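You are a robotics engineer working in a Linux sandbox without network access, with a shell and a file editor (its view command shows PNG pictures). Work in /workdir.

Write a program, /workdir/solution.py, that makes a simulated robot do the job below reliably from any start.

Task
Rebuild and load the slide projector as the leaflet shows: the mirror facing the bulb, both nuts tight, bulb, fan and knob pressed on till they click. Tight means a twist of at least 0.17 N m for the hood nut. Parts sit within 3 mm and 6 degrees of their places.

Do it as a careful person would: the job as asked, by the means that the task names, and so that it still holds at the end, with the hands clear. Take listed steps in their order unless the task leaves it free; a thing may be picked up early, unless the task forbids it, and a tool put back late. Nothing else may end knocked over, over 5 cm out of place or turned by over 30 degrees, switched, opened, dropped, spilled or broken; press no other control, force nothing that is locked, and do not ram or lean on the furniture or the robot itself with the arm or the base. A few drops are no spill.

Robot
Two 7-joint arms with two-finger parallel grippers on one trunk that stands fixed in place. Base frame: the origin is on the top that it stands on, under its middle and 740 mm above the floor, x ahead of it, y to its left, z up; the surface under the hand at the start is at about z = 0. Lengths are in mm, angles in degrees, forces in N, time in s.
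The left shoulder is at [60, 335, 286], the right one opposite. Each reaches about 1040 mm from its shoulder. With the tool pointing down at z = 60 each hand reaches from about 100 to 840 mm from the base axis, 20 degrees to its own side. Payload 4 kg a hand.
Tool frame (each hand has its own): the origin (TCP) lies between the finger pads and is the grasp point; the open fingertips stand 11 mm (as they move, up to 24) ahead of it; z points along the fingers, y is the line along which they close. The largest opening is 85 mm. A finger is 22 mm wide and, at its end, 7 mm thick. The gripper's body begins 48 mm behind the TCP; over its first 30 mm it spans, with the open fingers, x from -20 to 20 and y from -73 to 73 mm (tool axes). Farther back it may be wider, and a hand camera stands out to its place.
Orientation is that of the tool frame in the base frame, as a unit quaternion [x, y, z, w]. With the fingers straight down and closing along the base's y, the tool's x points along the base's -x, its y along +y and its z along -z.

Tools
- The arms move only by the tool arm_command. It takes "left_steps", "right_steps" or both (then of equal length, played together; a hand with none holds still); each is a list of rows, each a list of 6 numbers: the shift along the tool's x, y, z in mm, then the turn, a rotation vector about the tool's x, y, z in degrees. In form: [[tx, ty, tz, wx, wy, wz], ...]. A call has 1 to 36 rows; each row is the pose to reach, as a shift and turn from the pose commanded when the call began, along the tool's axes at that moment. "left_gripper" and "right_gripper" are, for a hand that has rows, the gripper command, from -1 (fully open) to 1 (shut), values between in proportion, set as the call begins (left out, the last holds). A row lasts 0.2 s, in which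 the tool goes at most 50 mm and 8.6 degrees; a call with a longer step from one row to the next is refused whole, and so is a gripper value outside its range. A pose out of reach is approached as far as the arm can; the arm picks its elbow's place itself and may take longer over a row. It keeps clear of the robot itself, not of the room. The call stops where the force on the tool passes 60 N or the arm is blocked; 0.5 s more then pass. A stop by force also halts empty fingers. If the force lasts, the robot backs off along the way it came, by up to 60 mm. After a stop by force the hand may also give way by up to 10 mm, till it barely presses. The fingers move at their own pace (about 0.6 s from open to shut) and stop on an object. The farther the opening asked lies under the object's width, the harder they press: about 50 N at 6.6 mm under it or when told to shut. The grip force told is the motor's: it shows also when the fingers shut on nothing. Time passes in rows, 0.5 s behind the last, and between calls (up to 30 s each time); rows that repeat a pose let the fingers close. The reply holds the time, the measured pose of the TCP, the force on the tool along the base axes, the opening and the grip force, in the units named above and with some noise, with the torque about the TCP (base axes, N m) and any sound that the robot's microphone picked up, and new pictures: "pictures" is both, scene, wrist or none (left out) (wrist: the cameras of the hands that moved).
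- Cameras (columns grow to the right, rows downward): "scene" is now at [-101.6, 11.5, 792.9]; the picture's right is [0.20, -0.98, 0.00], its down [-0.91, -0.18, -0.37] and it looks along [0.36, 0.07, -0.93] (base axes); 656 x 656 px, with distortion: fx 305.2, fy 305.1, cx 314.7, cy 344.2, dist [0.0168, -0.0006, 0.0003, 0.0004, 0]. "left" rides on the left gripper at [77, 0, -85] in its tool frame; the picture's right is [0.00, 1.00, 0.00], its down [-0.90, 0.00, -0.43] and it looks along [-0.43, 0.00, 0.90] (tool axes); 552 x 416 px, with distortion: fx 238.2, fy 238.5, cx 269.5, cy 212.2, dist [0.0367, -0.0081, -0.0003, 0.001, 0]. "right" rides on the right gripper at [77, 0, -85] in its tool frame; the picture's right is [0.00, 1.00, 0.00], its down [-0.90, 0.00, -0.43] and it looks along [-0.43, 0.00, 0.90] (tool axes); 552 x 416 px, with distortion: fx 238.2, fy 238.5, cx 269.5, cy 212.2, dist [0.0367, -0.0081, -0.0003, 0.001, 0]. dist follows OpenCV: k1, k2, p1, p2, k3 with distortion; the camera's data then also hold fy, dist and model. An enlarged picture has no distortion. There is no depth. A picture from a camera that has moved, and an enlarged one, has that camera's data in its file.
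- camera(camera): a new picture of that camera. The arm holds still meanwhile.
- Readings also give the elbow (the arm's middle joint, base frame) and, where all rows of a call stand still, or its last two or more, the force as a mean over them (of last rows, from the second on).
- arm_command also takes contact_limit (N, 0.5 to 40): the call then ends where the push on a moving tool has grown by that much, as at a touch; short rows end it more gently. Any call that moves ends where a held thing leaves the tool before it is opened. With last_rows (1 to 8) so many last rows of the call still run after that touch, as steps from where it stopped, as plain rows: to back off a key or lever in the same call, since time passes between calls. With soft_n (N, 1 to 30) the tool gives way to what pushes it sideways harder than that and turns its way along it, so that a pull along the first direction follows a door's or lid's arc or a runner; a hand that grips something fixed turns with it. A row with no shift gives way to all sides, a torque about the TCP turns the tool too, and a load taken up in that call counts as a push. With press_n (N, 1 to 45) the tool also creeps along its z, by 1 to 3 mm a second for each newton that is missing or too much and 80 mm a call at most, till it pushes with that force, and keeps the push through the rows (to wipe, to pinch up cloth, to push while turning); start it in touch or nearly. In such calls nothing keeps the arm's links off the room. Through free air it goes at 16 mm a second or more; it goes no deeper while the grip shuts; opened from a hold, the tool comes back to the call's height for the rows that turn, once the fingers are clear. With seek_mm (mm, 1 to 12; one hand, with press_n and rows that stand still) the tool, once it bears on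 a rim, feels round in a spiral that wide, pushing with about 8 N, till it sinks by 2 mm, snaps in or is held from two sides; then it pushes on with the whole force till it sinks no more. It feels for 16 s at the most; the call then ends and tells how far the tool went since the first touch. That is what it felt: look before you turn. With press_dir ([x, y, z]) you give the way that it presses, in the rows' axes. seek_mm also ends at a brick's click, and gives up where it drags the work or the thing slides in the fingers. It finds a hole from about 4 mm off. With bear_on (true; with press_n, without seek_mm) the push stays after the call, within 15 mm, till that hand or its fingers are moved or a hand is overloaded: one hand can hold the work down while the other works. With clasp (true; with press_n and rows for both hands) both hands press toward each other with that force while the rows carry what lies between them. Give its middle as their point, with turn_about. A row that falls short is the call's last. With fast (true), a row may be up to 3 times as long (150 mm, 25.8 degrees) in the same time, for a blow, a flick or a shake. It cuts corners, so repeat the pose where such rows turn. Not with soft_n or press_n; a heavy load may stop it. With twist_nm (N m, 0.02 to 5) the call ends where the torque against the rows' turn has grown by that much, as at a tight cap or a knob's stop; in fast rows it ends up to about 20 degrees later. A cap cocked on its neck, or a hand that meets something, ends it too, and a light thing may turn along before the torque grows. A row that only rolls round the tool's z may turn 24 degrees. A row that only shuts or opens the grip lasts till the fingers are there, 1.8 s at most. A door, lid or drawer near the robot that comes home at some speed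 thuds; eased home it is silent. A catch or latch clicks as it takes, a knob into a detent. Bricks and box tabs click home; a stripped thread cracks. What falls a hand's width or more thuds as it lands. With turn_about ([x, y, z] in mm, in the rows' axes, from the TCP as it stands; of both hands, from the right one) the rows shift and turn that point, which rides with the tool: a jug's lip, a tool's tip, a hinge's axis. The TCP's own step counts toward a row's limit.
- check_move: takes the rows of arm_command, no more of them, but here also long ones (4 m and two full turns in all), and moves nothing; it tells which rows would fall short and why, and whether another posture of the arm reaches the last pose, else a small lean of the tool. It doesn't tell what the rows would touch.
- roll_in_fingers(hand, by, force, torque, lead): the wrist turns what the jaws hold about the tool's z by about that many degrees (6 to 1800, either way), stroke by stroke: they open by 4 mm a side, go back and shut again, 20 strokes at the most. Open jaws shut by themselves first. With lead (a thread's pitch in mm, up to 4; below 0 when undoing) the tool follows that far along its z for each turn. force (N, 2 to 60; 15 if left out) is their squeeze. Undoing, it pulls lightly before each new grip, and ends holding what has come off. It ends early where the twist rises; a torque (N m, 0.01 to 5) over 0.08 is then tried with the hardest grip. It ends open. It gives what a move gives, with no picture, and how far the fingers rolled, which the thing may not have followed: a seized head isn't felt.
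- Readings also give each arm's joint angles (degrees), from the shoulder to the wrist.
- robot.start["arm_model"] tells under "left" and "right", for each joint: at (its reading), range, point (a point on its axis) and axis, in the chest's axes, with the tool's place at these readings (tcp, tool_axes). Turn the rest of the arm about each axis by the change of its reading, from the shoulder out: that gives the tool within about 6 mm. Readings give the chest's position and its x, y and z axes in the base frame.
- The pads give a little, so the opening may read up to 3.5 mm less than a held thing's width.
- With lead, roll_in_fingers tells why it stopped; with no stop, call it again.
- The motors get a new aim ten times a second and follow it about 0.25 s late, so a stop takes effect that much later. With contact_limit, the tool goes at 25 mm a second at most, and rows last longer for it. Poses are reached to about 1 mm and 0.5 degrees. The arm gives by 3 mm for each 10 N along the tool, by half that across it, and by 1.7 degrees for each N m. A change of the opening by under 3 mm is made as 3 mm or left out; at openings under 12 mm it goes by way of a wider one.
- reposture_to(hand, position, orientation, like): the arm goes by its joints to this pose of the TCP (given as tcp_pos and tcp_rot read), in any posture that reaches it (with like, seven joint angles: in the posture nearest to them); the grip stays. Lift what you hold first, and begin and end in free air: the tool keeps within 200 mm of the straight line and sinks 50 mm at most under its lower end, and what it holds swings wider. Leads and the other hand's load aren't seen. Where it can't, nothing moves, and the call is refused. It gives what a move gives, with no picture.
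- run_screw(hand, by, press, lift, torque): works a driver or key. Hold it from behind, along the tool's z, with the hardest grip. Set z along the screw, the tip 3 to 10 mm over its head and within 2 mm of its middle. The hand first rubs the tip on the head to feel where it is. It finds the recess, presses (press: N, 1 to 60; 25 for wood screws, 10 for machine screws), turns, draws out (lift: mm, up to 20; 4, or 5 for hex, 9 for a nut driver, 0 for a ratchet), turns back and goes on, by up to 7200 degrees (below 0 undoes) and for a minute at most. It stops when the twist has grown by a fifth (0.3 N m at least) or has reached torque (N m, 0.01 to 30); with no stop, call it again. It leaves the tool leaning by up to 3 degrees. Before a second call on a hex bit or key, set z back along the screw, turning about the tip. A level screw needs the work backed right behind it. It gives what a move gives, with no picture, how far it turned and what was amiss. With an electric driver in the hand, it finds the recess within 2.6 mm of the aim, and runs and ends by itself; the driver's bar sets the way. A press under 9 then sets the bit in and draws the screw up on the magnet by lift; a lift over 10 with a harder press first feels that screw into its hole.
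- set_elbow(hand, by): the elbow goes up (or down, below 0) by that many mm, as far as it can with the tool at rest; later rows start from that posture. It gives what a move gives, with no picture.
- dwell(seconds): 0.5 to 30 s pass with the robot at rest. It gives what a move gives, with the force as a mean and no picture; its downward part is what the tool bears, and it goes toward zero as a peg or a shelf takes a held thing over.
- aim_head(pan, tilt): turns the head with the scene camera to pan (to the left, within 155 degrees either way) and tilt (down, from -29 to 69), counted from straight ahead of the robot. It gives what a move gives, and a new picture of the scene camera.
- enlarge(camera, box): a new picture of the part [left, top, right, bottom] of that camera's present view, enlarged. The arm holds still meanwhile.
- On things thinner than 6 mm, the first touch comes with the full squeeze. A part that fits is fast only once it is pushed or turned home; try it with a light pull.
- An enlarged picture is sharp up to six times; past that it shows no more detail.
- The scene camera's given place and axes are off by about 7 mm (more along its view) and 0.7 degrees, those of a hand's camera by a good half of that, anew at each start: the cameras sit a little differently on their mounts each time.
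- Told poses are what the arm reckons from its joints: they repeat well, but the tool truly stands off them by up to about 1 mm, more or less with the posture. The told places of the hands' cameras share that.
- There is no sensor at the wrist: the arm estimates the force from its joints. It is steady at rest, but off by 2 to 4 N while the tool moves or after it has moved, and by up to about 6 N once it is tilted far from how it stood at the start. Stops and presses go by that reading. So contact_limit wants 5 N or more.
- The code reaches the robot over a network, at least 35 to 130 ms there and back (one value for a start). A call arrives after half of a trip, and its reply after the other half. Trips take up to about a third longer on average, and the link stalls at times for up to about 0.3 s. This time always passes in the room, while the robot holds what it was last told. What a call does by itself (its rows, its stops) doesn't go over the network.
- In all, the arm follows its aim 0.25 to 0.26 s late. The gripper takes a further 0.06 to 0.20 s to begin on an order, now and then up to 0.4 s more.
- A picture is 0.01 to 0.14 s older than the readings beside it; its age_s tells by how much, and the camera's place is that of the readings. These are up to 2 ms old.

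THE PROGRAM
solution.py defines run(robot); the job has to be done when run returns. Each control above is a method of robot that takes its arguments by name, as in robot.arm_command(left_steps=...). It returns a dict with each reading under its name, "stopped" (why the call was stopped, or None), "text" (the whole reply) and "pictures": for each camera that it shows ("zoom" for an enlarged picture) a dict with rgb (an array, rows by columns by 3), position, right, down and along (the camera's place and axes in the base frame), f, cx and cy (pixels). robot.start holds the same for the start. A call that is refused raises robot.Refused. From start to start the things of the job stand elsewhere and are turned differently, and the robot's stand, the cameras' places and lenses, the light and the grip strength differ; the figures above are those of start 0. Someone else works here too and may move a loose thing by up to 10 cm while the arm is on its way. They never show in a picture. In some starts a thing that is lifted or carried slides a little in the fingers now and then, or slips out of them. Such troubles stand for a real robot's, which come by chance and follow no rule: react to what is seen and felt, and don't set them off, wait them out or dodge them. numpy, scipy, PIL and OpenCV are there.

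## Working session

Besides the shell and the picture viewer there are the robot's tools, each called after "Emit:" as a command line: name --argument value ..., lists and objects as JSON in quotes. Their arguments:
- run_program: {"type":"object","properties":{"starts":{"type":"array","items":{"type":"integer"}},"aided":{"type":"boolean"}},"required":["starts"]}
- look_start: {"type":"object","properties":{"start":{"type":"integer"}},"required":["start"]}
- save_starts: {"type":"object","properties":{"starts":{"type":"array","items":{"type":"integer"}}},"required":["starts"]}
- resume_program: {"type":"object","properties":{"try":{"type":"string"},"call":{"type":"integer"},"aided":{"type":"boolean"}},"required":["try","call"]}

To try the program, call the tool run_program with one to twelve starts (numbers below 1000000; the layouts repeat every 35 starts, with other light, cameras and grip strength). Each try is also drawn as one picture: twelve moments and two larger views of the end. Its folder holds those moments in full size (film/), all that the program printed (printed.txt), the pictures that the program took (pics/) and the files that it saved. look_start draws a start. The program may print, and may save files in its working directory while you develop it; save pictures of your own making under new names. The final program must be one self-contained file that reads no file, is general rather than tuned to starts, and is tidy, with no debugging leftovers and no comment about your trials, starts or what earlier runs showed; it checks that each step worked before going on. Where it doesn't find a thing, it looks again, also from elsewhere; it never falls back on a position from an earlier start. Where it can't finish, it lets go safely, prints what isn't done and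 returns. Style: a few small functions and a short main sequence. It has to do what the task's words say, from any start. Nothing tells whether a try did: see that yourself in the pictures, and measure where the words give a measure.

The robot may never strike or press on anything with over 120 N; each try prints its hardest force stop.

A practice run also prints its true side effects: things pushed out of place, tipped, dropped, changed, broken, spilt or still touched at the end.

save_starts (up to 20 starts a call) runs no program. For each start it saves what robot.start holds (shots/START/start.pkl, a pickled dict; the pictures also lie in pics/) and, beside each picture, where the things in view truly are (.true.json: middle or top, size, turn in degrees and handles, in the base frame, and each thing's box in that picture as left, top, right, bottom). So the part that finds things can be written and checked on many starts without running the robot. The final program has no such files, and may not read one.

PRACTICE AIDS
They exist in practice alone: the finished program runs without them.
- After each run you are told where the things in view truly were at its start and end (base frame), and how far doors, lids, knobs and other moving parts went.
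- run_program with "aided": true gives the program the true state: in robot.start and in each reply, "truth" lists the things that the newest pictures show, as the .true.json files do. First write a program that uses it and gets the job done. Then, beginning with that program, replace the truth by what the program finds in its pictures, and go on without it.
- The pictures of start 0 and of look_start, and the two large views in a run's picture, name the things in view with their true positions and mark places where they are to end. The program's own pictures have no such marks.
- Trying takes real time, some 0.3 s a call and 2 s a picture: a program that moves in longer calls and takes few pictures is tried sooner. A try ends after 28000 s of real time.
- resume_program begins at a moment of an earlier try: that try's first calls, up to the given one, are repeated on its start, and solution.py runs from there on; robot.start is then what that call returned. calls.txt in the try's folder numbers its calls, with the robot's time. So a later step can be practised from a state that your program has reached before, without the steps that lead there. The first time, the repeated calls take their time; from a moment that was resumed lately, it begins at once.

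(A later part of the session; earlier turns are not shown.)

Emit:
run_program --starts '[700,702,703,704,705,706]' --aided true

```text
start 700: the program ran to its end; ended at 1616 s after 499 calls; force stops 0; side effects: none; picture: runs/037_start700/film.png
truly, at the start (base frame, mm): projector body middle [278.0, 72.0, 58.0], turned -139.0 degrees; red-framed mirror middle [224.0, 361.0, 29.0], turned -91.0 degrees; condenser lens middle [226.0, 433.0, 29.0], turned -91.0 degrees; green heat filter middle [225.0, 397.0, 29.0], turned -91.0 degrees; condenser lens middle [223.0, 325.0, 29.0], turned -91.0 degrees; lamp hood middle [395.0, 474.0, 40.0], turned 7.0 degrees; projection lens middle [423.0, -306.0, 23.0], turned 2.0 degrees; slide magazine middle [374.0, -205.0, 13.0], turned -84.0 degrees; white photo slide middle [258.0, -244.0, 31.0], turned -77.0 degrees; blue photo slide middle [236.0, -151.0, 31.0], turned -77.0 degrees; yellow photo slide middle [272.0, -307.0, 31.0], turned -77.0 degrees; green photo slide middle [243.0, -182.0, 31.0], turned -77.0 degrees; red photo slide middle [265.0, -275.0, 31.0], turned -77.0 degrees; orange photo slide middle [251.0, -213.0, 31.0], turned -77.0 degrees; projector bulb middle [537.0, 347.0, 9.0], turned 8.0 degrees; focus knob middle [45.0, -104.0, 9.0], turned 165.0 degrees
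truly, at the end (base frame, mm): projector body middle [277.0, 72.0, 58.0], turned -139.0 degrees; condenser lens middle [283.0, 24.0, 63.0], turned -139.0 degrees; lamp hood middle [343.0, 77.0, 80.0], turned -139.0 degrees; projection lens middle [228.0, -24.0, 64.0], turned -139.0 degrees; slide magazine middle [266.0, 138.0, 53.0], turned -139.0 degrees; white photo slide middle [300.0, 168.0, 69.0], turned 41.0 degrees; blue photo slide middle [287.0, 156.0, 69.0], turned 41.0 degrees; yellow photo slide middle [273.0, 144.0, 69.0], turned 41.0 degrees; green photo slide middle [260.0, 132.0, 69.0], turned 41.0 degrees; red photo slide middle [246.0, 120.0, 69.0], turned -139.0 degrees; orange photo slide middle [233.0, 109.0, 69.0], turned -139.0 degrees; projector bulb middle [340.0, 74.0, 63.0], turned -53.0 degrees; focus knob middle [166.0, 47.0, 53.0], turned 115.0 degrees; hood nut middle [427.0, 106.0, 109.0], turned -56.0 degrees; hood nut middle [267.0, 60.0, 109.0], turned -124.0 degrees

start 702: the program ran to its end; ended at 1823 s after 562 calls; force stops 0; side effects: none; picture: runs/037_start702/film.png
truly, at the start (base frame, mm): projector body middle [348.0, -25.0, 58.0], turned -95.0 degrees; red-framed mirror middle [160.0, 214.0, 29.0], turned -80.0 degrees; condenser lens middle [147.0, 285.0, 29.0], turned -80.0 degrees; green heat filter middle [154.0, 250.0, 29.0], turned -80.0 degrees; condenser lens middle [166.0, 179.0, 29.0], turned -80.0 degrees; lamp hood middle [452.0, 368.0, 40.0], turned -10.0 degrees; projection lens middle [541.0, -359.0, 23.0], turned -89.0 degrees; slide magazine middle [109.0, -70.0, 13.0], turned -105.0 degrees; white photo slide middle [287.0, -325.0, 31.0], turned -90.0 degrees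; blue photo slide middle [288.0, -229.0, 31.0], turned -90.0 degrees; yellow photo slide middle [287.0, -389.0, 31.0], turned -90.0 degrees; green photo slide middle [288.0, -261.0, 31.0], turned -90.0 degrees; red photo slide middle [287.0, -357.0, 31.0], turned -90.0 degrees; orange photo slide middle [287.0, -293.0, 31.0], turned -90.0 degrees; projector bulb middle [460.0, 172.0, 9.0], turned -176.0 degrees; orange fan middle [143.0, 64.0, 16.0], turned 69.0 degrees
truly, at the end (base frame, mm): projector body middle [348.0, -25.0, 58.0], turned -95.0 degrees; condenser lens middle [386.0, -56.0, 63.0], turned -94.0 degrees; lamp hood middle [392.0, 24.0, 80.0], turned -95.0 degrees; projection lens middle [379.0, -130.0, 64.0], turned -94.0 degrees; slide magazine middle [295.0, 14.0, 53.0], turned -95.0 degrees; white photo slide middle [299.0, 59.0, 69.0], turned -94.0 degrees; blue photo slide middle [298.0, 40.0, 69.0], turned -94.0 degrees; yellow photo slide middle [297.0, 23.0, 69.0], turned 85.0 degrees; green photo slide middle [295.0, 4.0, 69.0], turned -95.0 degrees; red photo slide middle [293.0, -13.0, 69.0], turned -95.0 degrees; orange photo slide middle [291.0, -31.0, 69.0], turned -95.0 degrees; projector bulb middle [392.0, 20.0, 63.0], turned -10.0 degrees; focus knob middle [285.0, -120.0, 53.0], turned 46.0 degrees; hood nut middle [433.0, 102.0, 109.0], turned 0.0 degrees; hood nut middle [350.0, -41.0, 109.0], turned 96.0 degrees
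rear nut: it slipped out of the fingers
rear nut: it slipped out of the fingers

start 703: the program ran to its end; ended at 1587 s after 498 calls; force stops 0; side effects: none; picture: runs/037_start703/film.png
truly, at the start (base frame, mm): projector body middle [230.0, 99.0, 58.0], turned 84.0 degrees; red-framed mirror middle [255.0, 451.0, 29.0], turned -92.0 degrees; condenser lens middle [258.0, 523.0, 29.0], turned -92.0 degrees; green heat filter middle [257.0, 487.0, 29.0], turned -92.0 degrees; condenser lens middle [254.0, 415.0, 29.0], turned -92.0 degrees; lamp hood middle [538.0, 520.0, 40.0], turned 56.0 degrees; projection lens middle [444.0, -38.0, 23.0], turned 1.0 degrees; slide magazine middle [353.0, -156.0, 13.0], turned -105.0 degrees; white photo slide middle [187.0, -192.0, 31.0], turned -75.0 degrees; blue photo slide middle [163.0, -99.0, 31.0], turned -75.0 degrees; yellow photo slide middle [204.0, -254.0, 31.0], turned -75.0 degrees; green photo slide middle [171.0, -130.0, 31.0], turned -75.0 degrees; red photo slide middle [195.0, -223.0, 31.0], turned -75.0 degrees; orange photo slide middle [179.0, -161.0, 31.0], turned -75.0 degrees; projector bulb middle [456.0, 213.0, 9.0], turned -75.0 degrees; orange fan middle [285.0, 319.0, 16.0], turned -43.0 degrees
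truly, at the end (base frame, mm): projector body middle [231.0, 99.0, 58.0], turned 84.0 degrees; red-framed mirror middle [182.0, 28.0, 63.0], turned 84.0 degrees; condenser lens middle [188.0, 83.0, 63.0], turned 83.0 degrees; green heat filter middle [191.0, 107.0, 63.0], turned -96.0 degrees; condenser lens middle [194.0, 131.0, 63.0], turned -96.0 degrees; lamp hood middle [185.0, 51.0, 80.0], turned 84.0 degrees; projection lens middle [202.0, 204.0, 64.0], turned 84.0 degrees; slide magazine middle [283.0, 57.0, 53.0], turned -96.0 degrees; white photo slide middle [278.0, 12.0, 69.0], turned -97.0 degrees; blue photo slide middle [280.0, 30.0, 69.0], turned -97.0 degrees; yellow photo slide middle [282.0, 48.0, 69.0], turned -97.0 degrees; green photo slide middle [284.0, 65.0, 69.0], turned -97.0 degrees; red photo slide middle [286.0, 83.0, 69.0], turned -97.0 degrees; orange photo slide middle [288.0, 101.0, 69.0], turned -96.0 degrees; projector bulb middle [185.0, 56.0, 63.0], turned -26.0 degrees; orange fan middle [178.0, -11.0, 60.0], turned -97.0 degrees

start 704: the program ran to its end; ended at 1728 s after 545 calls; force stops 0; side effects: none; picture: runs/037_start704/film.png
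truly, at the start (base frame, mm): projector body middle [285.0, 97.0, 58.0], turned 179.0 degrees; red-framed mirror middle [265.0, 352.0, 29.0], turned -90.0 degrees; condenser lens middle [265.0, 424.0, 29.0], turned -90.0 degrees; green heat filter middle [265.0, 388.0, 29.0], turned -90.0 degrees; condenser lens middle [265.0, 316.0, 29.0], turned -90.0 degrees; lamp hood middle [443.0, 449.0, 40.0], turned 35.0 degrees; projection lens middle [543.0, -381.0, 23.0], turned 57.0 degrees; slide magazine middle [310.0, -169.0, 13.0], turned -62.0 degrees; white photo slide middle [206.0, -253.0, 31.0], turned -90.0 degrees; blue photo slide middle [205.0, -157.0, 31.0], turned -90.0 degrees; yellow photo slide middle [206.0, -317.0, 31.0], turned -90.0 degrees; green photo slide middle [206.0, -189.0, 31.0], turned -90.0 degrees; red photo slide middle [206.0, -285.0, 31.0], turned -90.0 degrees; orange photo slide middle [206.0, -221.0, 31.0], turned -90.0 degrees; projector bulb middle [436.0, 241.0, 9.0], turned -116.0 degrees; orange fan middle [164.0, 263.0, 16.0], turned 0.0 degrees
truly, at the end (base frame, mm): projector body middle [285.0, 97.0, 58.0], turned 179.0 degrees; red-framed mirror middle [360.0, 55.0, 63.0], turned 179.0 degrees; condenser lens middle [256.0, 57.0, 63.0], turned 179.0 degrees; green heat filter middle [280.0, 57.0, 63.0], turned 179.0 degrees; condenser lens middle [305.0, 57.0, 63.0], turned 179.0 degrees; lamp hood middle [337.0, 57.0, 80.0], turned 179.0 degrees; projection lens middle [183.0, 58.0, 64.0], turned 179.0 degrees; slide magazine middle [322.0, 152.0, 53.0], turned -1.0 degrees; white photo slide middle [367.0, 151.0, 69.0], turned -1.0 degrees; blue photo slide middle [349.0, 152.0, 69.0], turned -1.0 degrees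; yellow photo slide middle [331.0, 152.0, 69.0], turned -1.0 degrees; green photo slide middle [313.0, 152.0, 69.0], turned -1.0 degrees; red photo slide middle [295.0, 152.0, 69.0], turned -1.0 degrees; orange photo slide middle [277.0, 153.0, 69.0], turned -1.0 degrees; projector bulb middle [332.0, 56.0, 63.0], turned 71.0 degrees; focus knob middle [186.0, 153.0, 53.0], turned -101.0 degrees
heat filter: it slipped out of the fingers
heat filter: it slipped out of the fingers

start 705: the program ran to its end; ended at 1566 s after 488 calls; force stops 0; side effects: none; picture: runs/037_start705/film.png
truly, at the start (base frame, mm): projector body middle [248.0, 57.0, 58.0], turned 176.0 degrees; red-framed mirror middle [248.0, 377.0, 29.0], turned -112.0 degrees; condenser lens middle [275.0, 444.0, 29.0], turned -112.0 degrees; green heat filter middle [261.0, 410.0, 29.0], turned -112.0 degrees; condenser lens middle [235.0, 344.0, 29.0], turned -112.0 degrees; lamp hood middle [594.0, 387.0, 40.0], turned 36.0 degrees; projection lens middle [409.0, -401.0, 23.0], turned -73.0 degrees; slide magazine middle [273.0, -150.0, 13.0], turned -115.0 degrees; white photo slide middle [154.0, -222.0, 31.0], turned -83.0 degrees; blue photo slide middle [143.0, -127.0, 31.0], turned -83.0 degrees; yellow photo slide middle [162.0, -286.0, 31.0], turned -83.0 degrees; green photo slide middle [147.0, -159.0, 31.0], turned -83.0 degrees; red photo slide middle [158.0, -254.0, 31.0], turned -83.0 degrees; orange photo slide middle [151.0, -190.0, 31.0], turned -83.0 degrees; projector bulb middle [310.0, 209.0, 9.0], turned -72.0 degrees; orange fan middle [109.0, 244.0, 16.0], turned 54.0 degrees
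truly, at the end (base frame, mm): projector body middle [248.0, 58.0, 58.0], turned 176.0 degrees; red-framed mirror middle [321.0, 12.0, 63.0], turned 176.0 degrees; condenser lens middle [266.0, 16.0, 63.0], turned 176.0 degrees; green heat filter middle [242.0, 18.0, 63.0], turned 176.0 degrees; condenser lens middle [217.0, 19.0, 63.0], turned 176.0 degrees; lamp hood middle [297.0, 13.0, 80.0], turned 176.0 degrees; projection lens middle [145.0, 25.0, 64.0], turned 176.0 degrees; slide magazine middle [288.0, 111.0, 53.0], turned -4.0 degrees; white photo slide middle [333.0, 107.0, 69.0], turned -4.0 degrees; blue photo slide middle [315.0, 109.0, 69.0], turned -4.0 degrees; yellow photo slide middle [297.0, 110.0, 69.0], turned 176.0 degrees; green photo slide middle [279.0, 111.0, 69.0], turned -4.0 degrees; red photo slide middle [261.0, 112.0, 69.0], turned -4.0 degrees; orange photo slide middle [243.0, 114.0, 69.0], turned -4.0 degrees; projector bulb middle [293.0, 14.0, 63.0], turned 52.0 degrees; focus knob middle [152.0, 120.0, 53.0], turned -171.0 degrees

start 706: the program ran to its end; ended at 1663 s after 531 calls; force stops 0; side effects: none; picture: runs/037_start706/film.png
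truly, at the start (base frame, mm): projector body middle [312.0, -32.0, 58.0], turned -90.0 degrees; red-framed mirror middle [158.0, 136.0, 29.0], turned -73.0 degrees; condenser lens middle [136.0, 205.0, 29.0], turned -73.0 degrees; green heat filter middle [147.0, 171.0, 29.0], turned -73.0 degrees; condenser lens middle [169.0, 102.0, 29.0], turned -73.0 degrees; lamp hood middle [529.0, 316.0, 40.0], turned -162.0 degrees; projection lens middle [245.0, -517.0, 23.0], turned -177.0 degrees; slide magazine middle [432.0, -556.0, 13.0], turned -133.0 degrees; white photo slide middle [275.0, -356.0, 31.0], turned -109.0 degrees; blue photo slide middle [306.0, -265.0, 31.0], turned -109.0 degrees; yellow photo slide middle [254.0, -417.0, 31.0], turned -109.0 degrees; green photo slide middle [296.0, -296.0, 31.0], turned -109.0 degrees; red photo slide middle [265.0, -386.0, 31.0], turned -109.0 degrees; orange photo slide middle [285.0, -326.0, 31.0], turned -109.0 degrees; projector bulb middle [457.0, 80.0, 9.0], turned 132.0 degrees; orange fan middle [315.0, 376.0, 16.0], turned 67.0 degrees
truly, at the end (base frame, mm): projector body middle [311.0, -31.0, 58.0], turned -89.0 degrees; condenser lens middle [351.0, -58.0, 63.0], turned -90.0 degrees; lamp hood middle [351.0, 22.0, 80.0], turned -89.0 degrees; projection lens middle [352.0, -132.0, 64.0], turned -89.0 degrees; slide magazine middle [255.0, 3.0, 53.0], turned -89.0 degrees; white photo slide middle [255.0, 48.0, 69.0], turned -89.0 degrees; blue photo slide middle [255.0, 30.0, 69.0], turned -90.0 degrees; yellow photo slide middle [255.0, 12.0, 69.0], turned 90.0 degrees; green photo slide middle [255.0, -6.0, 69.0], turned -89.0 degrees; red photo slide middle [255.0, -24.0, 69.0], turned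 -89.0 degrees; orange photo slide middle [256.0, -42.0, 69.0], turned -89.0 degrees; projector bulb middle [351.0, 18.0, 63.0], turned -19.0 degrees; orange fan middle [350.0, 85.0, 60.0], turned -89.0 degrees; focus knob middle [257.0, -131.0, 53.0], turned 176.0 degrees; hood nut middle [384.0, 104.0, 109.0], turned 98.0 degrees; hood nut middle [314.0, -47.0, 109.0], turned 145.0 degrees
yellow slide: it slipped out of the fingers
```

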